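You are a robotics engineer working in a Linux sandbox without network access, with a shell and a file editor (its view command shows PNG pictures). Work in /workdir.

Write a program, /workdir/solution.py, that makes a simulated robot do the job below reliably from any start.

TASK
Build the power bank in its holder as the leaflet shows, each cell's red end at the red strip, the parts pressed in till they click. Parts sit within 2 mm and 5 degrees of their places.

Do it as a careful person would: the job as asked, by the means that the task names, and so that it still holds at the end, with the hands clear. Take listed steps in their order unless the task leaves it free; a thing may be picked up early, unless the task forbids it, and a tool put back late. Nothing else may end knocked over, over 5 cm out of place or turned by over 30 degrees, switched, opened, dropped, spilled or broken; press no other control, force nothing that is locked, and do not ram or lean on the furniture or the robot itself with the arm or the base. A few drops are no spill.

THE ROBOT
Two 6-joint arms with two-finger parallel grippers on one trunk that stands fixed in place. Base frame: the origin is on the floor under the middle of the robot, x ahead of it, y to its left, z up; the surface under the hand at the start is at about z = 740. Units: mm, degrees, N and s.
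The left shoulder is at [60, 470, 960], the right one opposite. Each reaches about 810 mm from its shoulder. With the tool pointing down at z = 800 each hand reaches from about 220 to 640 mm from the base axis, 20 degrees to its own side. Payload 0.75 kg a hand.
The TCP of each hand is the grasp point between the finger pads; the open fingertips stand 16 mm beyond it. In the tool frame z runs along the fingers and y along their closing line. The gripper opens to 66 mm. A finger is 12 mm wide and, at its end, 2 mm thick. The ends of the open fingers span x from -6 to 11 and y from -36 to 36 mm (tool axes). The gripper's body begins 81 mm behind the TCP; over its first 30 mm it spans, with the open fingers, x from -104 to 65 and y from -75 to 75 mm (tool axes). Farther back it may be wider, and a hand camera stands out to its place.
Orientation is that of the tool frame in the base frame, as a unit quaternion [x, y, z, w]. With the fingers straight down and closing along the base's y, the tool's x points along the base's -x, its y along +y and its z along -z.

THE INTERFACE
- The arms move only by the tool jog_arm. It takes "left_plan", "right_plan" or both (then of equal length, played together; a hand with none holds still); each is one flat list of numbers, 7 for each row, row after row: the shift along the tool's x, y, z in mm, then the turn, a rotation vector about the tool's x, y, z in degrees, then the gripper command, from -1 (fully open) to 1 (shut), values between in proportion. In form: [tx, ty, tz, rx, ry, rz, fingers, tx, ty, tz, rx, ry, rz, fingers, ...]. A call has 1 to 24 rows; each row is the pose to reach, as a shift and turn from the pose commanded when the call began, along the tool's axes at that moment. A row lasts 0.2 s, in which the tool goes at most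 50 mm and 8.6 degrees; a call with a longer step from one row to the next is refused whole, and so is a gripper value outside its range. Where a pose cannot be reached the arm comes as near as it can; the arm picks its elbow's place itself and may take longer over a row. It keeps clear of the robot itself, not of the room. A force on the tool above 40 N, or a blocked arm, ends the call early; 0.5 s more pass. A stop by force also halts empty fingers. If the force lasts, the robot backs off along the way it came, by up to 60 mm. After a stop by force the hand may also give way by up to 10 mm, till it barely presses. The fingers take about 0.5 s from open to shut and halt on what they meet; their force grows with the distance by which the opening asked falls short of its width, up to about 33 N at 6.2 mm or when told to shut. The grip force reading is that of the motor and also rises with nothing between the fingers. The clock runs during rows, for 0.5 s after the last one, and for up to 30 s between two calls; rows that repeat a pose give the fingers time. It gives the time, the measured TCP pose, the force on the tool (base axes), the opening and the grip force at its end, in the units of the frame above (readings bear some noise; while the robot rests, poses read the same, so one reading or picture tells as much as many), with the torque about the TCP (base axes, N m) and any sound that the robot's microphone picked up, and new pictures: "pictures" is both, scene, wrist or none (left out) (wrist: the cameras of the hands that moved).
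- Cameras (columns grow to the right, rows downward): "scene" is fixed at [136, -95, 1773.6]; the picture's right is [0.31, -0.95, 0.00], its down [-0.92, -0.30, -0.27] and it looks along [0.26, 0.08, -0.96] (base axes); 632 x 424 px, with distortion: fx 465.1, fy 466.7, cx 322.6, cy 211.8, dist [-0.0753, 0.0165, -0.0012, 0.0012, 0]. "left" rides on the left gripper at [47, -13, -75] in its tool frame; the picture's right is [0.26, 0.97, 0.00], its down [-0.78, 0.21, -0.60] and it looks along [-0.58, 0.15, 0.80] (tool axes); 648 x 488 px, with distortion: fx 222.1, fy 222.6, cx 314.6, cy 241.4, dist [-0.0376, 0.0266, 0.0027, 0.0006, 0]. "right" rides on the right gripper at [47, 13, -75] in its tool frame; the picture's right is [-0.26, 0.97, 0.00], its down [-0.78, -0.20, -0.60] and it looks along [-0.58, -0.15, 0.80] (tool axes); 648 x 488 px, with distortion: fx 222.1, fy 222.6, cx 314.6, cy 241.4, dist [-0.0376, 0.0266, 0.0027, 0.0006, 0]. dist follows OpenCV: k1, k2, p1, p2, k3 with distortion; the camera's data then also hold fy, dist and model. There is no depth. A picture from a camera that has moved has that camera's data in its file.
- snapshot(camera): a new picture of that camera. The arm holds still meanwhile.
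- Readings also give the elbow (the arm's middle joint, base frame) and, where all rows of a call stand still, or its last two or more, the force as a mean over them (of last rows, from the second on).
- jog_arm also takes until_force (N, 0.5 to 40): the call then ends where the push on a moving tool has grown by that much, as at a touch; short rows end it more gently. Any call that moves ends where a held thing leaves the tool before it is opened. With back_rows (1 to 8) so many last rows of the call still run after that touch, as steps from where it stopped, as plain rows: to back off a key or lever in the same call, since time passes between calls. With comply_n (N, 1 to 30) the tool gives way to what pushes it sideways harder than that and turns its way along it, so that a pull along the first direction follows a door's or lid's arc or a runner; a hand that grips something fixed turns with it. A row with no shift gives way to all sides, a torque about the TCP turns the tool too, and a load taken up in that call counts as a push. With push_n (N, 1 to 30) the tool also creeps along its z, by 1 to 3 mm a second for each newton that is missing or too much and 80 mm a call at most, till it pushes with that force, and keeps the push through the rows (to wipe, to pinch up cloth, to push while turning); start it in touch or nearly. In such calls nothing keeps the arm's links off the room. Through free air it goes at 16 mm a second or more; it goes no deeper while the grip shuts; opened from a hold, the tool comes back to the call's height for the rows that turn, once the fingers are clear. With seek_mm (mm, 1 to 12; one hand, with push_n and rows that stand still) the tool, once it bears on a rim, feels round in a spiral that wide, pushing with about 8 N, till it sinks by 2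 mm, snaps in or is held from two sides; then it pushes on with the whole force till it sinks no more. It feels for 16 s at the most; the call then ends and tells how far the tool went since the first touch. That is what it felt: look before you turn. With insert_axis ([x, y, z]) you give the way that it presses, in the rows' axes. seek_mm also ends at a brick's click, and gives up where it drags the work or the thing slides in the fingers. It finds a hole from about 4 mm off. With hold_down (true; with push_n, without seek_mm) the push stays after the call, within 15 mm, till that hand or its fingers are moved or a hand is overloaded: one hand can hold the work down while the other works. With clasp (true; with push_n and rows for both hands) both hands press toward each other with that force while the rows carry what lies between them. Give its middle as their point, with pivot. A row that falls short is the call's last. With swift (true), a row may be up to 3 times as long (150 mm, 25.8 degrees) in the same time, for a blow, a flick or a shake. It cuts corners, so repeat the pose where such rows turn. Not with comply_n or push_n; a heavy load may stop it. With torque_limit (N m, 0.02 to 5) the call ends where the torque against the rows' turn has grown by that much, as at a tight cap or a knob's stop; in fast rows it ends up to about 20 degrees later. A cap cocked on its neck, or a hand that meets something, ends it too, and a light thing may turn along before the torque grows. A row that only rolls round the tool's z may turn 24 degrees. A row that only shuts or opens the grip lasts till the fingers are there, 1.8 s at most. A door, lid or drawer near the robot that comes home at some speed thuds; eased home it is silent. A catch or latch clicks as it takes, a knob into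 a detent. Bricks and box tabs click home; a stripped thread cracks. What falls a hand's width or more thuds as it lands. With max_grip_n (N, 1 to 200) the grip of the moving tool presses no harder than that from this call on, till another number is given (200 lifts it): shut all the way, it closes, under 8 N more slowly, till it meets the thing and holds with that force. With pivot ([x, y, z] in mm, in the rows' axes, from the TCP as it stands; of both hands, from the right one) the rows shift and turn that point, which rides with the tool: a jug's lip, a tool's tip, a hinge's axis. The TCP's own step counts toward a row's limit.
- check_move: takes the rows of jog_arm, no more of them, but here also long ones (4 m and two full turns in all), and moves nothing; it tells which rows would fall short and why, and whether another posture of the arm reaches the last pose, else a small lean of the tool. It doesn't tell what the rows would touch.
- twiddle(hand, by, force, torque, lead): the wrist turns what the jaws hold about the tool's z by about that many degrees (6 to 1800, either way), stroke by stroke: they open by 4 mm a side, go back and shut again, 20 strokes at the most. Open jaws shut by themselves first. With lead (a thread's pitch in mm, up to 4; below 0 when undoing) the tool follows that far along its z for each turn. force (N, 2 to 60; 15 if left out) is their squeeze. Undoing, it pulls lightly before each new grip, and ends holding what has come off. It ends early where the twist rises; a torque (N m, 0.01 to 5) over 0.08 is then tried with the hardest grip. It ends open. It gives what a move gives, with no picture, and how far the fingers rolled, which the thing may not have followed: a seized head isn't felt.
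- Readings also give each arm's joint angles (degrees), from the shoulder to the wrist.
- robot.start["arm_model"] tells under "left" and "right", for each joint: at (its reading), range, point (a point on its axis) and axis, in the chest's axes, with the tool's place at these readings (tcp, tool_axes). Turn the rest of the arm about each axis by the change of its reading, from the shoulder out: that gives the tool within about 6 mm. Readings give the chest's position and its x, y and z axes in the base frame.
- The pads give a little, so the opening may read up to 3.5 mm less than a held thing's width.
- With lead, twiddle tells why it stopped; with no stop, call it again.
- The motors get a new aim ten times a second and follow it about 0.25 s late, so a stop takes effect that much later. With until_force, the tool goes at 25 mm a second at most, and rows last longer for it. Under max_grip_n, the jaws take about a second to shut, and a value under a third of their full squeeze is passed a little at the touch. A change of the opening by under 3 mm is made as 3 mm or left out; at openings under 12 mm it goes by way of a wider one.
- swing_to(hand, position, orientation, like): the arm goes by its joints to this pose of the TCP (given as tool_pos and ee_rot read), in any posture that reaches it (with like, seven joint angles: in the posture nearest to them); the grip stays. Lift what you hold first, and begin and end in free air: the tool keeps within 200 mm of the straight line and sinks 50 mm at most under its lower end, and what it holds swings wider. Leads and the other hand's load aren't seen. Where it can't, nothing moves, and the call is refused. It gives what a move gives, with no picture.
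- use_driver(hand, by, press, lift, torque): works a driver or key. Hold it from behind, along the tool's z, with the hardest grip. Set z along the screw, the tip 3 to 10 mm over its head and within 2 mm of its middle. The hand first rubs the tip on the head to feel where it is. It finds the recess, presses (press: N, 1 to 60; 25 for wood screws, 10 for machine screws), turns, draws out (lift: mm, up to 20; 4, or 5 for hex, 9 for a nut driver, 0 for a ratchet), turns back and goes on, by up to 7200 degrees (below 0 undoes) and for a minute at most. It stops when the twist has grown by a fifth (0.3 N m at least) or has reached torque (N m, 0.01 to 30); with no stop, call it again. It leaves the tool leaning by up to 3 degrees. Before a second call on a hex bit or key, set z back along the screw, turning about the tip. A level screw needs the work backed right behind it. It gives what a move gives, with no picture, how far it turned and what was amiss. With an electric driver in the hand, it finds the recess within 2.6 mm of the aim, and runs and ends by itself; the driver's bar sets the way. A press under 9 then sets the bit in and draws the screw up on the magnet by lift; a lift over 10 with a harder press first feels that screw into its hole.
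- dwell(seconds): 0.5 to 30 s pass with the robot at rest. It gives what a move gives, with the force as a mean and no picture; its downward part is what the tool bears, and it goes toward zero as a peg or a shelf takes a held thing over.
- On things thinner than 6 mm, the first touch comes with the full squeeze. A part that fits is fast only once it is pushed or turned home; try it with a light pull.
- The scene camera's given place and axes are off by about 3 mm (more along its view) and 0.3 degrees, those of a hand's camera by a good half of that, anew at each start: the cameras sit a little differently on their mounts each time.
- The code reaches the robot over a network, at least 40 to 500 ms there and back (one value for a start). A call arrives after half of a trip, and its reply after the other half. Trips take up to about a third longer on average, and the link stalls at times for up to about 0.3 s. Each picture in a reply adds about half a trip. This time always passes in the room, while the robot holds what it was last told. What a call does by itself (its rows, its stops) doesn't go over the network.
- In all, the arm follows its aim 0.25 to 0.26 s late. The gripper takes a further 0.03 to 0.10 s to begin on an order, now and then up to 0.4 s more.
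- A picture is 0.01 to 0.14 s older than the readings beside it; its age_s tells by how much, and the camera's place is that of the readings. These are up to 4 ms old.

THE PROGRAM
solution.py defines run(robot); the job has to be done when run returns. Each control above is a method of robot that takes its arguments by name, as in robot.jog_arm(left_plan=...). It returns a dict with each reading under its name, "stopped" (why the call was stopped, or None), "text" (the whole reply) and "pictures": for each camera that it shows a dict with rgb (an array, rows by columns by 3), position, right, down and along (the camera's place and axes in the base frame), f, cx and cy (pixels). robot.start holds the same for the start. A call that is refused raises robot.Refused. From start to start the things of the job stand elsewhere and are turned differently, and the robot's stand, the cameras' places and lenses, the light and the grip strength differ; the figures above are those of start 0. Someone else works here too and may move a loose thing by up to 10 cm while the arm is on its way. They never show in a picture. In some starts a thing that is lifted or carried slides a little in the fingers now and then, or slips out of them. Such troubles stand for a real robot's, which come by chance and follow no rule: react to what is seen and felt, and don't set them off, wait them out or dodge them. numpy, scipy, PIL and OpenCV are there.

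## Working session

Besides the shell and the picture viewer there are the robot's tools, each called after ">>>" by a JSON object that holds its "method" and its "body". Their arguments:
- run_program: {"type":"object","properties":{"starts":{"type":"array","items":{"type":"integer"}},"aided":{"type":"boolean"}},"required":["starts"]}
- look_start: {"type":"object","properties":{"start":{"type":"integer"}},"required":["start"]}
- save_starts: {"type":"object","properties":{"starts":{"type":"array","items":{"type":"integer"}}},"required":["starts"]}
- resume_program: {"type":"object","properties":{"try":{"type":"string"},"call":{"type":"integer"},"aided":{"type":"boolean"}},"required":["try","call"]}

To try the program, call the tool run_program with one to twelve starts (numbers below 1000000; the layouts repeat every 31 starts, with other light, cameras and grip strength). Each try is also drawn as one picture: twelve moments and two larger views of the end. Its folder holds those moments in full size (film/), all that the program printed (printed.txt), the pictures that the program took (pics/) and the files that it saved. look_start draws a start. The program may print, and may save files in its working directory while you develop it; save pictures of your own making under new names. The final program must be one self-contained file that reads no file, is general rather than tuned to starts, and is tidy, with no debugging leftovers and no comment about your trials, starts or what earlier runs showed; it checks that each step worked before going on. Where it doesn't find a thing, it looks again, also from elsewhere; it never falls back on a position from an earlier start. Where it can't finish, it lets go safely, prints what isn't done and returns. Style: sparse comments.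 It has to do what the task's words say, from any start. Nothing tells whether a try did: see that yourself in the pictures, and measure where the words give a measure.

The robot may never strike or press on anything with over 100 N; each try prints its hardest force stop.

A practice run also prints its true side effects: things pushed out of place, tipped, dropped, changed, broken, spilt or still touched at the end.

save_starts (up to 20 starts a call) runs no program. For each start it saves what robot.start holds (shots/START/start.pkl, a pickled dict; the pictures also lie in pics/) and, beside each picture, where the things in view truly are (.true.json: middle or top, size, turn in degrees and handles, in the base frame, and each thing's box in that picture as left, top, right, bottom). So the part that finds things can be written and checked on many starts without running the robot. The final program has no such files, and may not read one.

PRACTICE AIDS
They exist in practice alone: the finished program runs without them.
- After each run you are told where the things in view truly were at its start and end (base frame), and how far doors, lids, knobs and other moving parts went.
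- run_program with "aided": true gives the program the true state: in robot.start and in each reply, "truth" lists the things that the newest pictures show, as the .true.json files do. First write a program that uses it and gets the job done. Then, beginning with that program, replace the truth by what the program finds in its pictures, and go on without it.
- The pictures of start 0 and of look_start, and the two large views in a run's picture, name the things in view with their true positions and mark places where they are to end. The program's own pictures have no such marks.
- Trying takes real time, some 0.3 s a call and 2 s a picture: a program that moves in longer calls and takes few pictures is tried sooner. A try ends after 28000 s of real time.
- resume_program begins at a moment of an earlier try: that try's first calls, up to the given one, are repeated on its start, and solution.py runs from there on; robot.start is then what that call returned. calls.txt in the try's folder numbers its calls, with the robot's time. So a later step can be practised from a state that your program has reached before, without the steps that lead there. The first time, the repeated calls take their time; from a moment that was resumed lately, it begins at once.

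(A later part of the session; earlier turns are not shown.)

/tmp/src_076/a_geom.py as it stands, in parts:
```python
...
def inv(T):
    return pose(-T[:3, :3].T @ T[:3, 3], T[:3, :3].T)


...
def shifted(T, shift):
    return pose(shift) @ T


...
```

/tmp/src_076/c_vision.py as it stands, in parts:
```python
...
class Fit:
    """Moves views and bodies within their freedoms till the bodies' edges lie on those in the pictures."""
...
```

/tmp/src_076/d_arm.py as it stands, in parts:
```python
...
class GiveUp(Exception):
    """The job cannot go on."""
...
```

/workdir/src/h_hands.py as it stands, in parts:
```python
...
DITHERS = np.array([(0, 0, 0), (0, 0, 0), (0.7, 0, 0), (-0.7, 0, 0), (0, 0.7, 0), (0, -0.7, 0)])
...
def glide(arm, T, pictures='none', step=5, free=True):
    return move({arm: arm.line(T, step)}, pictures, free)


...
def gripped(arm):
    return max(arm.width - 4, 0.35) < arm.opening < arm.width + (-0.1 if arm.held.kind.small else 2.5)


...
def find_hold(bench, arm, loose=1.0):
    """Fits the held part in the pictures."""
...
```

```bash
cd /workdir && ./e <<'EOF'
sub(H,'''    if bench.witness:
        Fit([(views[1]''','''    if bench.witness:  # a plate's ends are too short to count in a general fit
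        Fit([(views[1]''')
sub(H,'''    glide(arm, shifted(above, Z * 5) @ inv(arm.hold), 'wrist')
    for dither in DITHERS:
        line_up''','''    for attempt, dither in enumerate(DITHERS):
        if kind.thin and attempt:
            find_hold(bench, arm)
        if kind.thin or not attempt:
            glide(arm, shifted(above, Z * 5) @ inv(arm.hold), 'wrist')
        line_up''')
sub(H,"Z * (kind.entry + 4 - off[:, 2].min())","Z * (kind.entry + 4 + 10 * kind.thin - off[:, 2].min())")
sub(D,"self.ways, self.push = np.zeros(6), np.zeros(3)","self.ways, self.push, self.stops = np.zeros(6), np.zeros(3), 0")
sub(D,"            arm.aim = arm.q if cut else now[-1, k]\n","            arm.aim, arm.stops = (arm.q, arm.stops + 1) if cut else (now[-1, k], 0)\n")
sub(J,"if arm.held and (not gripped(arm) or arm.held is","if arm.held and (not gripped(arm) or arm.stops > 1 or arm.held is")
sub(J,'''        except Setback:
            amiss = True
    raise GiveUp(f'the {name} would not go in')''','''        except Setback:
            amiss = True
        if any(arm.stops > 4 for arm in bench.arms):
            raise GiveUp('a hand is caught')
    raise GiveUp(f'the {name} would not go in')''')
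EOF
cat dev/r5.py; cat dev/r1.py; cat src/i_lid.py; head -30 runs/076_start81/trace.txt | tail -1; grep -n "DONE torch" -A3 runs/076_start81/trace.txt;  grep -n "EXAMINE charger" -B1 -A2 runs/076_start{64,57,65,68}/trace.txt | cut -c1-200 | head -30
```

```text
def run(robot):
    robot=Rec(robot); VERB[0]=CFG.get('v',2); LOUD[0]=CFG.get('loud',1)
    try:
        t=robot.start['t']; best=None
        for name,call in CFG['sts']:
            D=pickle.load(open(glob.glob('/workdir/runs/'+name)[0]+'/log.pkl','rb')); r=D['log'][call-D['base']][2]
            d=norm(np.subtract(r['left_tool_pos'],robot.start['left_tool_pos']))+norm(np.subtract(r['right_tool_pos'],robot.start['right_tool_pos']))+abs(r['t']-t)/10
            if best is None or d<best[0]: best=d,name,call
        b=resumed(robot,*best[1:])
        exec(CFG.get('pre',''))
        for k in CFG['steps']: put_in(b,*STEPS[k]); look_over(b)
        if CFG.get('finish'):
            globals()['prepare']=lambda b:0; build(b)
        if CFG.get('withdraw'): withdraw(b)
    except GiveUp as e: say(0,'GIVEUP',e)
    except Exception: crash()
    finally: finish()
_run=run
def run(robot):
    robot=Rec(robot); VERB[0]=CFG.get('v',2); LOUD[0]=CFG.get('loud',0)
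    try: _run(robot)
    except Exception: crash()
    finally: finish()


# ---------------------------------------------------------------- the lid, which is too wide for one hand

CLASP = 6.0
STAND = Shape([box(-32, 32, -77, 77, -20, 11, PALE, True)], 20)


def clasp_for(bench, arm, lid, places):
    """The tool's pose in the lid's frame with the pad of the outer finger on the arm's own end of the lid."""
    options, around = [], bench.obstacles(lid)
    for tilt, lean, flip in itertools.product(range(16, 48, 4), range(-24, 25, 4), SIDES):
        z = turn(-Y * lean) @ turn(-X * tilt * arm.sign) @ -Z
        x = unit(np.cross(z, Y)) * flip
        R = np.c_[x, np.cross(z, x), z]
        T = pose((0, 92 * arm.sign, 6) - R @ (TIP + Y * OPEN / 2 * np.sign(R[1, 1]) * arm.sign), R)
        options.append((strain(arm.joints_for(places @ T)).max() + (lean / 10) ** 2 + ((tilt - 15) / 15) ** 2 + (x[0] < 0), T))
    for cost, T in sorted(options, key=lambda option: option[0]):
        hands = [hand(P @ T, OPEN) for P in places]
        if np.isfinite(cost) and all(clearance(h[2:], around) > 5 and clearance(h[:2], around) > 1 for h in hands):
            return T
    raise GiveUp('the lid cannot be reached')


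def carry(holds, poses, step=8, pictures='wrist', free=True):
    """Takes both hands through poses of the lid."""
    paths = {arm: [arm.tool] + [T @ hold for T in poses] for arm, hold in holds.items()}
    counts = [int(max(max(np.divide(gap(*tools[k:k + 2]), (step, 3))) for tools in paths.values())) + 2 for k in range(len(poses))]
    move({arm: arm.joints_for(np.array([blend(A, B, u) for A, B, n in zip(tools, tools[1:], counts) for u in np.arange(1, n + 1) / n]))
          for arm, tools in paths.items()}, pictures, free, 2)


def find_lid(bench, lid, holds, marks=()):
    """Fits the lid between the hands, corrects their poses by the marks, and gives their poses in its frame."""
    views, bodies = [bench.view(arm) for arm in bench.arms], bench.scene([lid, *marks])
    cameras = [view.T for view in views]
    T = blend(*(arm.tool @ inv(hold) for arm, hold in holds.items()), 0.5)
    span, own = bench.arms[0].tip - bench.arms[1].tip, np.subtract(*(apply(T @ hold, TIP) for hold in holds.values()))
    lid.T = turned(T, np.degrees(np.cross(unit(own), unit(span))), apply(T, lid.shape.middle))
    for size in (1.5, 4):
        freedoms = [freedom([view], arm.tip, 0.9, 0.3) for view, arm in zip(views, bench.arms)]
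        freedoms += [freedom([lid], lid.middle, size, lid.T[:3, :3].T * [[size / 2], [1.5 * size], [size / 2]])]
        freedoms += [freedom(views + [lid], lid.middle, 2, 0.6)] * bool(marks)
        Fit([(view, bodies) for view in views], freedoms, (int(10 * size), 8, 3))
        if share(lid) > 0.55:
            for arm, view, camera in zip(bench.arms, views, cameras):
                arm.local = view.T @ inv(camera) @ arm.local
            return {arm: inv(lid.T) @ arm.tool for arm in bench.arms}
    raise Setback('the lid is not between the hands')


def bear(bench, lid, force):
    """Changes the force with which the hands press on the lid's ends."""
    aims = {}
    for arm in bench.arms:
        push = -lid.T[:3, 1] * arm.sign * force
        aims[arm] = arm.aim + np.outer(np.r_[np.linspace(0, 1, 8)[1:], 1], arm.give(arm.q, push - arm.push))
        arm.push = push
    send(aims, 'wrist')


def lay_lid(bench, lid, place):
    """Carries the lid between both hands and sets it on the shell."""
    raised, above = flat(*lid.T[:2, 3], place[2, 3] + 28, heading(lid.T[:3, 0])), shifted(place, Z * 28)
    places = np.array([lid.T, *(blend(raised, above, u) for u in np.linspace(0, 1, 7)), place])
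    holds, marks = {arm: clasp_for(bench, arm, lid, places) for arm in bench.arms}, bench.landmarks()

    def backed(distance):
        return {arm: shifted(hold, Y * arm.sign * distance) for arm, hold in holds.items()}
    for arm in sorted(bench.arms, key=lambda arm: -arm.q[1]):
        arm.grip = OPEN
        bench.travel(arm, shifted(lid.T @ backed(10)[arm], Z * 30), 'wrist')
        if not take_bearing(bench, arm, [lid], 4):
            raise Setback('the lid is not where it was')
    carry(backed(6), [lid.T])
    if not all([take_bearing(bench, arm, [lid]) for arm in bench.arms]):
        raise Setback('the lid is not where it was')
    for distance in (3, 2.5, 0):
        carry(backed(distance), [lid.T], 2, 'none', distance > 0)
    bear(bench, lid, CLASP)
    holds = find_lid(bench, lid, holds)
    if abs(lid.T[2, 3] - TABLE - 20) < 4 and gap(lid.T, place)[0] > 50:
        bench.stands.append(Body(STAND, lid.T))
    carry(holds, [shifted(lid.T, Z * 18), raised], 5)
    holds = find_lid(bench, lid, holds)
    carry(holds, [above], 10)
    for height in (16, 8, 6, 6, 6, 6):
        holds = find_lid(bench, lid, holds, marks)
        off = overhang(lid, place)
        if np.abs(off[:, :2]).max() < 1.3 and off[:, 2].max() < 10:
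            break
        carry(holds, [shifted(place, Z * height)], 3)
    carry(holds, [place], 2, free=False)
    holds = find_lid(bench, lid, holds, marks)
    bear(bench, lid, 0)
    carry(backed(10), [lid.T, shifted(lid.T, Z * 28)], 4, 'none', False)


def inspect_lid(bench, lid):
    view = bench.look(lid.middle, 150, X - Z)
    camera, bench.shell.T = view.T, bench.holder.T
    Fit([(view, bench.scene([lid, bench.shell, bench.holder]))],
        [freedom([view], lid.middle, 3, 1), freedom([lid], lid.middle, (2.5, 2.5, 1), (0.5, 1, 1.5)),
         freedom([bench.shell], bench.shell.middle, (0.5, 0.5, 0), (0, 0, 0.25))], (20, 8, 4, 3))
    if share(lid) < 0.5:
        raise Setback('the lid is not on the shell')


def wipe(bench, lid, side, end):
    """Tips a corner of the lid that hangs over down beside the shell's lip, and draws it in against that."""
    corner, inner = apply(lid.T, [(side * 29, end * 82, 13), (0, end * 53, 13)])
    arm, T = pressing(bench, [corner, inner])
    T = touch(bench, arm, T, [lid])
    for arm.push, shift in ((-4 * Z, 0), (2 * unit(inner - corner) - 4 * Z, 0.8)):
        glide(arm, shifted(T, (inner - corner) * shift), step=3, free=False)
    arm.push = np.zeros(3)
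    rise(arm, 20)


def close(bench, lid, place):
    """Gets the lid onto the shell, squares it up and presses it home."""
    if np.abs(overhang(lid, bench.shell.T @ place)).max() > 9:
        lay_lid(bench, lid, bench.shell.T @ place)
    wiped = 0
    for attempt in range(9):
        inspect_lid(bench, lid)
        off = overhang(lid, bench.shell.T @ place)
        if np.abs(off).max() > 9:
            break
        if np.abs(off[:, :2]).max() > 0.9 and wiped < 2 or attempt and not wiped:
            end = int(off[:, 1].mean() > 0) if abs(off[:, 1].mean()) > 0.7 else np.abs(off[:, 0]).argmax()
            wipe(bench, lid, np.sign(off[end, 0]), SIDES[end])
            wiped += 1
        elif press(bench, *pressing(bench, [apply(lid.T, Z * 13)]), [lid]):
            lid.seated = True
            return
        else:
            wiped = 0
    raise Setback('the lid does not click')
72  look [-0.03 -0.11 -0.99] 131
54:116 DONE torch
55-117  look [ 0.23  0.42 -0.88] 135
56-118  look [ 0.29  0.56 -0.78] 149
57-118 EXAMINE gauge True [615.8 -18.1 745.4] z[-0.38 -0.93  0.  ] h-22 true [624 -18 745] t90 y68 740-751
runs/076_start64/trace.txt-11-35  look [ 0.05  0.   -1.  ] 123
runs/076_start64/trace.txt:12:35 EXAMINE charger True [ 624.4 -267.5  758.3] z[ 0.   -0.02  1.  ] h-6 true [ 625 -267  759] t0 y-96 755-763
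runs/076_start64/trace.txt-13-35 PLAN charger pick:r/25@0 seat:r/24@0
runs/076_start64/trace.txt-14-38  refit [ 0.9 -0.5  0.5] [ 1. -1. -0.] sc 0.62 sh 0.67 [ 625.3 -268.   758.8] z[-0.02 -0.03  1.  ] h-6 true [ 625 -267  759] t0 y-96 755-763
--
runs/076_start64/trace.txt-20-55  look [ 0.03  0.03 -1.  ] 126
runs/076_start64/trace.txt:21:55 EXAMINE charger True [ 638.5 -265.7  758.3] z[ 0.02 -0.03  1.  ] h4 true [ 639 -265  759] t0 y-86 755-763
runs/076_start64/trace.txt-22-55 PLAN charger pick:r/26@0L-5 seat:r/24@0
runs/076_start64/trace.txt-23-56  refit [ 0.6 -0.3 -0.2] [ 0. -1.  0.] sc 0.65 sh 0.73 [ 639.1 -266.   758.1] z[ 0.   -0.03  1.  ] h4 true [ 639 -265  759] t0 y-86 755-763
--
runs/076_start64/trace.txt-29-73  look [-0.    0.09 -1.  ] 122
runs/076_start64/trace.txt:30:73 EXAMINE charger True [ 659.7 -258.1  755.9] z[ 0.31 -0.04  0.95] h-3 true [ 660 -257  756] t18 y-93 743-770
runs/076_start64/trace.txt-31-73 PLAN charger None
runs/076_start64/trace.txt-32-74  look [-0.03  0.08 -1.  ] 127
runs/076_start64/trace.txt:33:74 EXAMINE charger True [ 659.7 -258.   755.9] z[ 0.3  -0.04  0.95] h-3 true [ 660 -257  756] t18 y-93 743-770
runs/076_start64/trace.txt-34-74 PLAN charger None
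runs/076_start64/trace.txt-35-76  refit [-0.2  1.  -0. ] [ 0. -0. -0.] sc 0.65 sh 0.67 [ 659.5 -256.9  755.9] z[ 0.3  -0.04  0.95] h-3 true [ 660 -257  756] t18 y-93 743-770
--
runs/076_start64/trace.txt-38-88  look [ 0.08 -0.03 -1.  ] 122
runs/076_start64/trace.txt:39:88 EXAMINE charger True [ 661.6 -260.6  755.3] z[ 0.3  -0.01  0.95] h-4 true [ 662 -259  756] t18 y-94 742-770
runs/076_start64/trace.txt-40-88 PLAN charger None
runs/076_start64/trace.txt-41-91  refit [-0.4  0.9 -0.1] [ 2. -0. -1.] sc 0.77 sh 0.70 [ 661.2 -259.7  755.2] z[ 0.29 -0.04  0.95] h-4 true [ 662 -259  756] t18 y-94 742-770
--
runs/076_start64/trace.txt-44-103  look [ 0.07  0.16 -0.98] 124
runs/076_start64/trace.txt:45:103 EXAMINE charger True [ 661.4 -259.7  754.7] z[ 0.29 -0.04  0.96] h-4 true [ 662 -259  756] t18 y-94 742-770
runs/076_start64/trace.txt-46-103 PLAN charger None
runs/076_start64/trace.txt-47-106  refit [ 0.2 -0.6  1. ] [-0.  1.  0.] sc 0.84 sh 0.76 [ 661.6 -260.3  755.7] z[ 0.3  -0.04  0.95] h-4 true [ 662 -259  756] t18 y-94 742-770
--
runs/076_start64/trace.txt-50-116  look [ 0.1  -0.04 -0.99] 118
runs/076_start64/trace.txt:51:116 EXAMINE charger True [ 665.3 -263.3  754.3] z[ 0.3  -0.    0.95] h-5 true [ 665 -262  755] t18 y-95 741-769
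```

```bash
cd /workdir && ./mk r5 "sts=[('076_start64',34)],steps=[0,1],loud=2,fails=3,withdraw=1"
```

```text
(no output)
```

>>> {"method": "resume_program", "body": {"try": "076_start64", "call": 34, "aided": true}}

```text
start 64: the program ran to its end; ended at 300 s after 87 calls; force stops 0; side effects: none; picture: runs/077_start64/film.png
truly, at the start (base frame, mm): red contact strip middle [659.0, 247.0, 754.0], turned -90.0 degrees; white contact strip middle [613.0, 247.0, 754.0], turned -90.0 degrees; protection board middle [656.0, -185.0, 754.0], turned -93.0 degrees; round cell middle [400.0, 313.0, 755.0], turned 149.0 degrees; round cell middle [467.0, 223.0, 757.0], turned 153.0 degrees; round cell middle [331.0, 217.0, 749.0], turned -171.0 degrees; round cell middle [535.0, 302.0, 755.0], turned -90.0 degrees; round cell middle [534.0, 248.0, 755.0], turned -90.0 degrees; round cell middle [547.0, 165.0, 755.0], turned 79.0 degrees; charger board middle [625.0, -267.0, 759.0], turned -96.0 degrees; charge gauge middle [409.0, -277.0, 745.0], turned -107.0 degrees; power button middle [553.0, -198.0, 750.0], turned 138.0 degrees; torch module middle [544.0, -158.0, 751.0], turned -173.0 degrees; upper shell middle [359.0, 29.0, 767.0], turned -95.0 degrees; lower shell middle [535.0, 15.0, 762.0], turned -90.0 degrees; parts board middle [582.0, -217.0, 747.0], turned -93.0 degrees
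truly, at the end (base frame, mm): red contact strip middle [659.0, 247.0, 754.0], turned -90.0 degrees; white contact strip middle [613.0, 247.0, 754.0], turned -90.0 degrees; protection board middle [656.0, -185.0, 754.0], turned -93.0 degrees; round cell middle [400.0, 313.0, 755.0], turned 149.0 degrees; round cell middle [467.0, 223.0, 757.0], turned 153.0 degrees; round cell middle [331.0, 217.0, 749.0], turned -171.0 degrees; round cell middle [535.0, 302.0, 755.0], turned -90.0 degrees; round cell middle [534.0, 248.0, 755.0], turned -90.0 degrees; round cell middle [547.0, 165.0, 755.0], turned 79.0 degrees; charger board middle [535.0, -57.0, 762.0], turned -90.0 degrees; charge gauge middle [409.0, -277.0, 745.0], turned -107.0 degrees; power button middle [553.0, -198.0, 751.0], turned 88.0 degrees; torch module middle [561.0, -61.0, 767.0], turned 90.0 degrees; upper shell middle [359.0, 29.0, 767.0], turned -95.0 degrees; thumb nut middle [450.0, 445.0, 758.0], turned -90.0 degrees; thumb nut middle [450.0, 495.0, 758.0], turned -90.0 degrees
.5] sh 0.77 true [536 -56 764] t1 y-90 759-768
59  touch [0.7 0.5 0.3] ends [ 0.7  0.2 -0.2] [0.7 0.8 0.8] true [536 -56 764] t1 y-90 759-768
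63  bearing True [ 0.1 -0.2  0.4] sh 0.89 
73  load True 4 [-0.1 -0.8 -1.3] [4.8, 3.5, 29.0] 
75  pressed home charger True
75 DONE charger
76  look [-0.12 -0.21 -0.97] 111
78  look [ 0.67  0.03 -0.74] 123
79  look [ 0.22 -0.39 -0.9 ] 125
80  look [-0.28  0.54 -0.79] 124
81  look [-0.22  0.02 -0.98] 124
81 EXAMINE torch True [ 543.8 -158.9  751. ] z[-0.12  0.99  0.  ] h136 true [ 544 -158  751] t90 y-173 746-756
81 PLAN torch pick:r/12@-1 rest:r/12@-1 pick:r/48@-1 seat:r/42@-1
82  refit [-0.1  0.3 -1.6] [-0. -0.  0.] sc 1.12 sh 0.83 [ 543.7 -158.7  749.4] z[-0.13  0.99  0.  ] h163 true [ 544 -158  751] t90 y-173 746-756
83  refit [ 0.  -0.3  0. ] [-0.  0. -0.] sc 1.14 sh 0.83 [ 543.7 -159.   749.4] z[-0.12  0.99 -0.  ] h-113 true [ 544 -158  751] t90 y-173 746-756
88  hold d [-0.1 -0.  -0.1] [ 0. -0.  0.] sh 0.67 op 10.8 true [ 545 -158  787] t90 y-173 782-792
88  picked
88 PLAN torch rest:r/12@-2 pick:r/48@-1 seat:r/42@-1
90  bearing True [ 0.  -0.4  1.6] sh 1.00 rel [-205.2   56.9   33.2] [ 35.   83.8 -34.7] sh 0.64 true [361  -7 795] t89 y45 789-800
94 PLAN torch pick:r/48@-1 seat:r/42@-1
95  refit [-0.1  0.7  0.1] [-0.  0.  1.] sc 1.29 sh 0.86 [360.6  -5.2 777.4] z[ 0.72 -0.69 -0.  ] h129 true [361  -5 778] t90 y45 773-783
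96  refit [ 0.2 -0.7  1.1] [ 0.  0. -0.] sc 1.30 sh 0.87 [360.9  -5.9 778.5] z[ 0.72 -0.69 -0.  ] h127 true [361  -5 778] t90 y45 773-783
101  hold d [-0.6 -0.3 -0.3] [ 0. -0.  0.] sh 0.54 op 10.8 true [363  -4 814] t90 y46 809-819
101  picked
101 PLAN torch seat:r/42@1
102  hold d [0.1 0.2 0. ] [-0.  0.  0.] sh 0.89 op 10.8 true [560 -59 788] t1 y90 781-795
102  bearing True [1.1 1.2 0.2] sh 0.84 rel [-0.5  1.9 18.5] [ 0.4  1.7 -0.8] sh 0.89 true [560 -59 788] t1 y90 781-795
103  bearing True [ 0.3 -0.1 -0.1] sh 0.84 rel [ 1.1  0.2 11.1] [-0.   0.1  0.3] sh 0.92 true [561 -61 781] t1 y91 774-788
107  bearing True [-0.2  0.2  0.4] sh 0.79 rel [ 0.2 -0.3  4.2] [-0.3 -0.4  0.2] sh 0.84 true [560 -61 774] t1 y91 767-781
110  load False 1 [ 1.   0.9 -0.3] [-7.3, -7.9, 8.2] 
111  bearing True [-0.3 -0.2  0.4] sh 0.81 rel [ 0.5  0.6 -1.3] [ 0.1 -0.2 -0.1] sh 0.94 true [561 -60 768] t1 y91 761-775
111  touch [0.2 0.4 0. ] ends [ 0.2  0.4 -0. ] [0.2 0.4 0. ] true [561 -60 768] t1 y91 761-775
113  load True 1 [-0.3 -0.7 -0.7] [-2.1, -1.5, 9.2] 
117 DONE torch
steps ch75 to117 | clicks 2 calls 121 cpu 7
```

```bash
cd /workdir && ./mk r1 "loud=0,fails=14"
```

```text
(no output)
```

>>> {"method": "run_program", "body": {"starts": [93,95,112,111,115,116], "aided": true}}

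```text
start 93: the program ran to its end; ended at 2015 s after 833 calls; force stops 0; side effects: none; picture: runs/078_start93/film.png
truly, at the start (base frame, mm): red contact strip middle [578.0, 150.0, 754.0], turned -90.0 degrees; white contact strip middle [532.0, 150.0, 754.0], turned -90.0 degrees; protection board middle [436.0, -268.0, 754.0], turned -80.0 degrees; round cell middle [286.0, 220.0, 753.0], turned 79.0 degrees; round cell middle [376.0, 128.0, 757.0], turned 56.0 degrees; round cell middle [281.0, 99.0, 749.0], turned -178.0 degrees; round cell middle [433.0, 259.0, 749.0], turned -89.0 degrees; round cell middle [453.0, 150.0, 755.0], turned -90.0 degrees; round cell middle [398.0, 47.0, 749.0], turned -78.0 degrees; charger board middle [424.0, -354.0, 759.0], turned -84.0 degrees; charge gauge middle [594.0, -186.0, 745.0], turned 37.0 degrees; power button middle [577.0, -67.0, 744.0], turned 90.0 degrees; torch module middle [627.0, -104.0, 745.0], turned 94.0 degrees; upper shell middle [321.0, -87.0, 767.0], turned -102.0 degrees; thumb nut middle [400.0, 295.0, 758.0], turned -90.0 degrees; parts board middle [460.0, 150.0, 746.0], turned -90.0 degrees
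truly, at the end (base frame, mm): upper shell middle [485.0, -85.0, 773.0], turned -90.0 degrees; thumb nut middle [400.0, 445.0, 758.0], turned -90.0 degrees; rubber cushion middle [448.0, 445.0, 755.0], turned -90.0 degrees; thumb nut middle [400.0, 395.0, 758.0], turned -90.0 degrees; stop peg middle [492.0, 445.0, 760.0], turned -90.0 degrees; rubber cushion middle [448.0, 395.0, 755.0], turned -90.0 degrees; stop peg middle [492.0, 395.0, 760.0], turned -90.0 degrees; thumb nut middle [400.0, 345.0, 758.0], turned -90.0 degrees; rubber cushion middle [448.0, 345.0, 755.0], turned -90.0 degrees; stop peg middle [492.0, 345.0, 760.0], turned -90.0 degrees; clamp base middle [475.0, 595.0, 770.0], turned -90.0 degrees; parts board middle [490.0, 370.0, 748.0], turned -90.0 degrees; cross bar middle [535.0, 370.0, 759.0], turned 0.0 degrees; parts board middle [374.0, -314.0, 747.0], turned -80.0 degrees; thumb nut middle [400.0, 295.0, 758.0], turned -90.0 degrees; rubber cushion middle [448.0, 295.0, 755.0], turned -90.0 degrees
63 WEDGED 7 12.7
66 SETBACK in touch something is between the fingers
195 SETBACK in pick the gauge is not where it was
323 SETBACK in seat the button does not go in
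The power bank is built.
steps ch144 to189 ga252 bu370 gu409 re465 wh520 ce556 ce610 ce657 ce710 ce746 ce776 li829 | clicks 11 calls 833 cpu 130

start 95: the program ran to its end; ended at 1471 s after 629 calls; force stops 0; side effects: none; picture: runs/078_start95/film.png
truly, at the start (base frame, mm): red contact strip middle [659.0, 247.0, 754.0], turned -90.0 degrees; white contact strip middle [613.0, 247.0, 754.0], turned -90.0 degrees; protection board middle [656.0, -185.0, 754.0], turned -93.0 degrees; round cell middle [400.0, 313.0, 755.0], turned 149.0 degrees; round cell middle [467.0, 223.0, 757.0], turned 153.0 degrees; round cell middle [331.0, 217.0, 749.0], turned -171.0 degrees; round cell middle [535.0, 302.0, 755.0], turned -90.0 degrees; round cell middle [534.0, 248.0, 755.0], turned -90.0 degrees; round cell middle [547.0, 165.0, 755.0], turned 79.0 degrees; charger board middle [625.0, -267.0, 759.0], turned -96.0 degrees; charge gauge middle [409.0, -277.0, 745.0], turned -107.0 degrees; power button middle [553.0, -198.0, 750.0], turned 138.0 degrees; torch module middle [544.0, -158.0, 751.0], turned -173.0 degrees; upper shell middle [359.0, 29.0, 767.0], turned -95.0 degrees; parts board middle [541.0, 247.0, 746.0], turned -90.0 degrees; thumb nut middle [450.0, 395.0, 758.0], turned -90.0 degrees
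truly, at the end (base frame, mm): upper shell middle [535.0, 15.0, 773.0], turned -90.0 degrees; thumb nut middle [450.0, 445.0, 758.0], turned -90.0 degrees; thumb nut middle [450.0, 495.0, 758.0], turned -90.0 degrees; thumb nut middle [450.0, 395.0, 758.0], turned -90.0 degrees; rubber cushion middle [498.0, 445.0, 755.0], turned -90.0 degrees; rubber cushion middle [498.0, 495.0, 755.0], turned -90.0 degrees; rubber cushion middle [498.0, 395.0, 755.0], turned -90.0 degrees; stop peg middle [542.0, 445.0, 760.0], turned -90.0 degrees; stop peg middle [542.0, 495.0, 760.0], turned -90.0 degrees; stop peg middle [542.0, 395.0, 760.0], turned -90.0 degrees; parts board middle [540.0, 470.0, 748.0], turned -90.0 degrees; cross bar middle [585.0, 470.0, 759.0], turned 0.0 degrees; cross bar middle [629.0, 470.0, 759.0], turned 0.0 degrees; clamp base middle [525.0, 695.0, 770.0], turned -90.0 degrees; parts board middle [542.0, 248.0, 746.0], turned -90.0 degrees; parts board middle [582.0, -217.0, 747.0], turned -93.0 degrees
The power bank is built.
steps ch77 to123 ga176 bu200 gu277 re333 wh371 ce425 ce457 ce490 ce528 ce559 ce593 li625 | clicks 11 calls 629 cpu 94

start 112: the program ran to its end; ended at 2036 s after 844 calls; force stops 1, the hardest at 43 N; side effects: none; picture: runs/078_start112/film.png
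truly, at the start (base frame, mm): red contact strip middle [628.0, 200.0, 754.0], turned -90.0 degrees; white contact strip middle [582.0, 200.0, 754.0], turned -90.0 degrees; protection board middle [574.0, -238.0, 754.0], turned -101.0 degrees; round cell middle [319.0, 236.0, 749.0], turned 88.0 degrees; round cell middle [290.0, 102.0, 749.0], turned 46.0 degrees; round cell middle [478.0, 79.0, 749.0], turned 108.0 degrees; round cell middle [510.0, 305.0, 749.0], turned 102.0 degrees; round cell middle [503.0, 200.0, 755.0], turned -90.0 degrees; round cell middle [503.0, 146.0, 755.0], turned 90.0 degrees; charger board middle [532.0, -314.0, 759.0], turned -105.0 degrees; charge gauge middle [624.0, -18.0, 745.0], turned 68.0 degrees; power button middle [603.0, -180.0, 744.0], turned 73.0 degrees; torch module middle [474.0, -81.0, 745.0], turned -107.0 degrees; upper shell middle [370.0, -13.0, 767.0], turned -82.0 degrees; lower shell middle [535.0, -35.0, 762.0], turned -90.0 degrees; thumb nut middle [450.0, 345.0, 758.0], turned -90.0 degrees
truly, at the end (base frame, mm): upper shell middle [535.0, -35.0, 773.0], turned -90.0 degrees; thumb nut middle [450.0, 445.0, 758.0], turned -90.0 degrees; thumb nut middle [450.0, 495.0, 758.0], turned -90.0 degrees; thumb nut middle [450.0, 395.0, 758.0], turned -90.0 degrees; rubber cushion middle [498.0, 445.0, 755.0], turned -90.0 degrees; rubber cushion middle [498.0, 495.0, 755.0], turned -90.0 degrees; thumb nut middle [450.0, 345.0, 758.0], turned -90.0 degrees; rubber cushion middle [498.0, 395.0, 755.0], turned -90.0 degrees; stop peg middle [542.0, 445.0, 760.0], turned -90.0 degrees; stop peg middle [542.0, 495.0, 760.0], turned -90.0 degrees; stop peg middle [542.0, 395.0, 760.0], turned -90.0 degrees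; rubber cushion middle [498.0, 345.0, 755.0], turned -90.0 degrees; parts board middle [540.0, 420.0, 748.0], turned -90.0 degrees; stop peg middle [542.0, 345.0, 760.0], turned -90.0 degrees; cross bar middle [585.0, 420.0, 759.0], turned 0.0 degrees; clamp base middle [525.0, 645.0, 770.0], turned -90.0 degrees
159 SET DOWN
159 FETCH True
307 SETBACK in seat the button does not go in
314 SET DOWN
380 SETBACK in seat the button does not go in
The power bank is built.
steps ch95 to141 ga219 bu432 gu468 re513 wh555 ce588 ce640 ce691 ce740 ce767 ce800 li840 | clicks 11 calls 844 cpu 115

start 111: the program ran to its end; ended at 1970 s after 857 calls; force stops 0; side effects: none; picture: runs/078_start111/film.png
truly, at the start (base frame, mm): red contact strip middle [638.0, 95.0, 754.0], turned -90.0 degrees; white contact strip middle [592.0, 95.0, 754.0], turned -90.0 degrees; protection board middle [655.0, -312.0, 754.0], turned -81.0 degrees; round cell middle [320.0, 115.0, 749.0], turned 60.0 degrees; round cell middle [320.0, 66.0, 749.0], turned 133.0 degrees; round cell middle [326.0, -8.0, 749.0], turned -88.0 degrees; round cell middle [510.0, 209.0, 749.0], turned -94.0 degrees; round cell middle [454.0, 107.0, 755.0], turned 17.0 degrees; round cell middle [447.0, 38.0, 755.0], turned -178.0 degrees; charger board middle [641.0, -398.0, 759.0], turned -85.0 degrees; charge gauge middle [572.0, -5.0, 748.0], turned -29.0 degrees; power button middle [395.0, -323.0, 744.0], turned 109.0 degrees; torch module middle [627.0, -89.0, 745.0], turned -177.0 degrees; upper shell middle [388.0, -146.0, 767.0], turned -71.0 degrees; thumb nut middle [450.0, 245.0, 758.0], turned -90.0 degrees; parts board middle [520.0, 95.0, 746.0], turned -90.0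 degrees
truly, at the end (base frame, mm): upper shell middle [534.0, -136.0, 773.0], turned -90.0 degrees; thumb nut middle [450.0, 395.0, 758.0], turned -90.0 degrees; thumb nut middle [450.0, 345.0, 758.0], turned -90.0 degrees; rubber cushion middle [498.0, 395.0, 755.0], turned -90.0 degrees; stop peg middle [542.0, 395.0, 760.0], turned -90.0 degrees; rubber cushion middle [498.0, 345.0, 755.0], turned -90.0 degrees; clamp base middle [525.0, 545.0, 770.0], turned -90.0 degrees; thumb nut middle [450.0, 294.0, 758.0], turned -90.0 degrees; stop peg middle [542.0, 345.0, 760.0], turned -90.0 degrees; rubber cushion middle [498.0, 295.0, 755.0], turned -90.0 degrees; stop peg middle [542.0, 295.0, 760.0], turned -90.0 degrees; parts board middle [540.0, 320.0, 748.0], turned -90.0 degrees; thumb nut middle [450.0, 245.0, 758.0], turned -90.0 degrees; parts board middle [588.0, -358.0, 747.0], turned -81.0 degrees; cross bar middle [585.0, 320.0, 759.0], turned 0.0 degrees; rubber cushion middle [498.0, 245.0, 755.0], turned -90.0 degrees
131 SETBACK in check_grip the gauge is not in the fingers as it should be
168 SET DOWN
168 FETCH True
282 SETBACK in seat the button does not go in
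461  in place white strip False 0.84 true [ 500 -114  767] t0 y-90 758-775
461 SETBACK in seat the white strip is not in its place
498  in place white strip False 0.78 true [ 500 -114  767] t0 y90 758-775
498 SETBACK in seat the white strip is not in its place
627 SETBACK in check_grip the cell is not in the fingers as it should be
The power bank is built.
steps ch73 to120 ga218 bu323 gu356 re414 wh542 ce587 ce617 ce680 ce730 ce768 ce820 li853 | clicks 11 calls 857 cpu 129

start 115: the program ran to its end; ended at 1927 s after 749 calls; force stops 0; side effects: none; picture: runs/078_start115/film.png
truly, at the start (base frame, mm): red contact strip middle [628.0, 250.0, 754.0], turned -90.0 degrees; white contact strip middle [582.0, 250.0, 754.0], turned -90.0 degrees; protection board middle [633.0, -205.0, 754.0], turned -93.0 degrees; round cell middle [405.0, 304.0, 755.0], turned -90.0 degrees; round cell middle [342.0, 243.0, 753.0], turned 119.0 degrees; round cell middle [309.0, 199.0, 749.0], turned 127.0 degrees; round cell middle [503.0, 304.0, 755.0], turned -90.0 degrees; round cell middle [489.0, 215.0, 755.0], turned -82.0 degrees; round cell middle [453.0, 79.0, 749.0], turned 180.0 degrees; charger board middle [602.0, -286.0, 759.0], turned -97.0 degrees; charge gauge middle [362.0, -268.0, 745.0], turned 128.0 degrees; power button middle [408.0, 95.0, 744.0], turned -18.0 degrees; torch module middle [493.0, -170.0, 751.0], turned -130.0 degrees; upper shell middle [369.0, -72.0, 767.0], turned -111.0 degrees; parts board middle [510.0, 250.0, 746.0], turned -90.0 degrees; thumb nut middle [450.0, 395.0, 758.0], turned -90.0 degrees
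truly, at the end (base frame, mm): upper shell middle [535.0, 15.0, 773.0], turned -90.0 degrees; thumb nut middle [450.0, 445.0, 758.0], turned -90.0 degrees; thumb nut middle [450.0, 495.0, 758.0], turned -90.0 degrees; thumb nut middle [450.0, 395.0, 758.0], turned -90.0 degrees; thumb nut middle [450.0, 545.0, 758.0], turned -90.0 degrees; rubber cushion middle [498.0, 445.0, 755.0], turned -90.0 degrees; rubber cushion middle [498.0, 495.0, 755.0], turned -90.0 degrees; rubber cushion middle [498.0, 395.0, 755.0], turned -90.0 degrees; rubber cushion middle [498.0, 545.0, 755.0], turned -90.0 degrees; stop peg middle [542.0, 445.0, 760.0], turned -90.0 degrees; stop peg middle [542.0, 495.0, 760.0], turned -90.0 degrees; stop peg middle [542.0, 395.0, 760.0], turned -90.0 degrees; stop peg middle [542.0, 545.0, 760.0], turned -90.0 degrees; parts board middle [540.0, 470.0, 748.0], turned -90.0 degrees; cross bar middle [585.0, 470.0, 759.0], turned 0.0 degrees; cross bar middle [629.0, 470.0, 759.0], turned 0.0 degrees
175 WEDGED 3 12.5
266 SETBACK in seat the button does not go in
277 SETBACK in pick the button is not where it was
295 SETBACK in check_grip the button is not in the fingers as it should be
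513 SETBACK in pick stopped in row 8 (left hand): the held thing left the tool; the commanded pose is now the measured one
561 SETBACK in pick stopped in row 8 (left hand): the held thing left the tool; the commanded pose is now the measured one
The power bank is built.
steps ch72 to118 ga178 bu337 gu373 re412 wh453 ce503 ce553 ce607 ce640 ce677 ce711 li745 | clicks 11 calls 749 cpu 113

start 116: the program ran to its end; ended at 1755 s after 730 calls; force stops 2, the hardest at 48 N; side effects: none; picture: runs/078_start116/film.png
truly, at the start (base frame, mm): red contact strip middle [599.0, 194.0, 754.0], turned -92.0 degrees; white contact strip middle [553.0, 195.0, 754.0], turned -92.0 degrees; protection board middle [564.0, -208.0, 754.0], turned -73.0 degrees; round cell middle [295.0, 318.0, 749.0], turned 144.0 degrees; round cell middle [376.0, 200.0, 755.0], turned 88.0 degrees; round cell middle [345.0, 139.0, 755.0], turned -170.0 degrees; round cell middle [490.0, 293.0, 753.0], turned 114.0 degrees; round cell middle [474.0, 198.0, 755.0], turned -92.0 degrees; round cell middle [515.0, 142.0, 755.0], turned -160.0 degrees; charger board middle [563.0, -295.0, 759.0], turned -77.0 degrees; charge gauge middle [326.0, -271.0, 745.0], turned -42.0 degrees; power button middle [490.0, -268.0, 750.0], turned 140.0 degrees; torch module middle [304.0, -215.0, 745.0], turned -137.0 degrees; upper shell middle [358.0, -15.0, 767.0], turned -112.0 degrees; lower shell middle [485.0, -35.0, 762.0], turned -90.0 degrees; parts board middle [358.0, -15.0, 756.0], turned -110.0 degrees
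truly, at the end (base frame, mm): upper shell middle [485.0, -35.0, 773.0], turned -90.0 degrees; thumb nut middle [400.0, 495.0, 758.0], turned -90.0 degrees; thumb nut middle [400.0, 445.0, 758.0], turned -90.0 degrees; rubber cushion middle [448.0, 495.0, 755.0], turned -90.0 degrees; rubber cushion middle [448.0, 445.0, 755.0], turned -90.0 degrees; thumb nut middle [400.0, 395.0, 758.0], turned -90.0 degrees; stop peg middle [492.0, 495.0, 760.0], turned -90.0 degrees; stop peg middle [492.0, 445.0, 760.0], turned -90.0 degrees; rubber cushion middle [448.0, 395.0, 755.0], turned -90.0 degrees; stop peg middle [492.0, 395.0, 760.0], turned -90.0 degrees; thumb nut middle [400.0, 345.0, 758.0], turned -90.0 degrees; parts board middle [490.0, 420.0, 748.0], turned -90.0 degrees; rubber cushion middle [448.0, 345.0, 755.0], turned -90.0 degrees; cross bar middle [535.0, 420.0, 759.0], turned 0.0 degrees; stop peg middle [492.0, 345.0, 760.0], turned -90.0 degrees; cross bar middle [579.0, 420.0, 759.0], turned 0.0 degrees
64 SETBACK in touch something is between the fingers
71 SETBACK in pick the charger is not where it was
117 SETBACK in pick a pose is out of reach
293 SETBACK in seat the button does not go in
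The power bank is built.
steps ch112 to169 ga211 bu343 gu378 re417 wh453 ce497 ce546 ce598 ce632 ce665 ce691 li726 | clicks 11 calls 730 cpu 106
```

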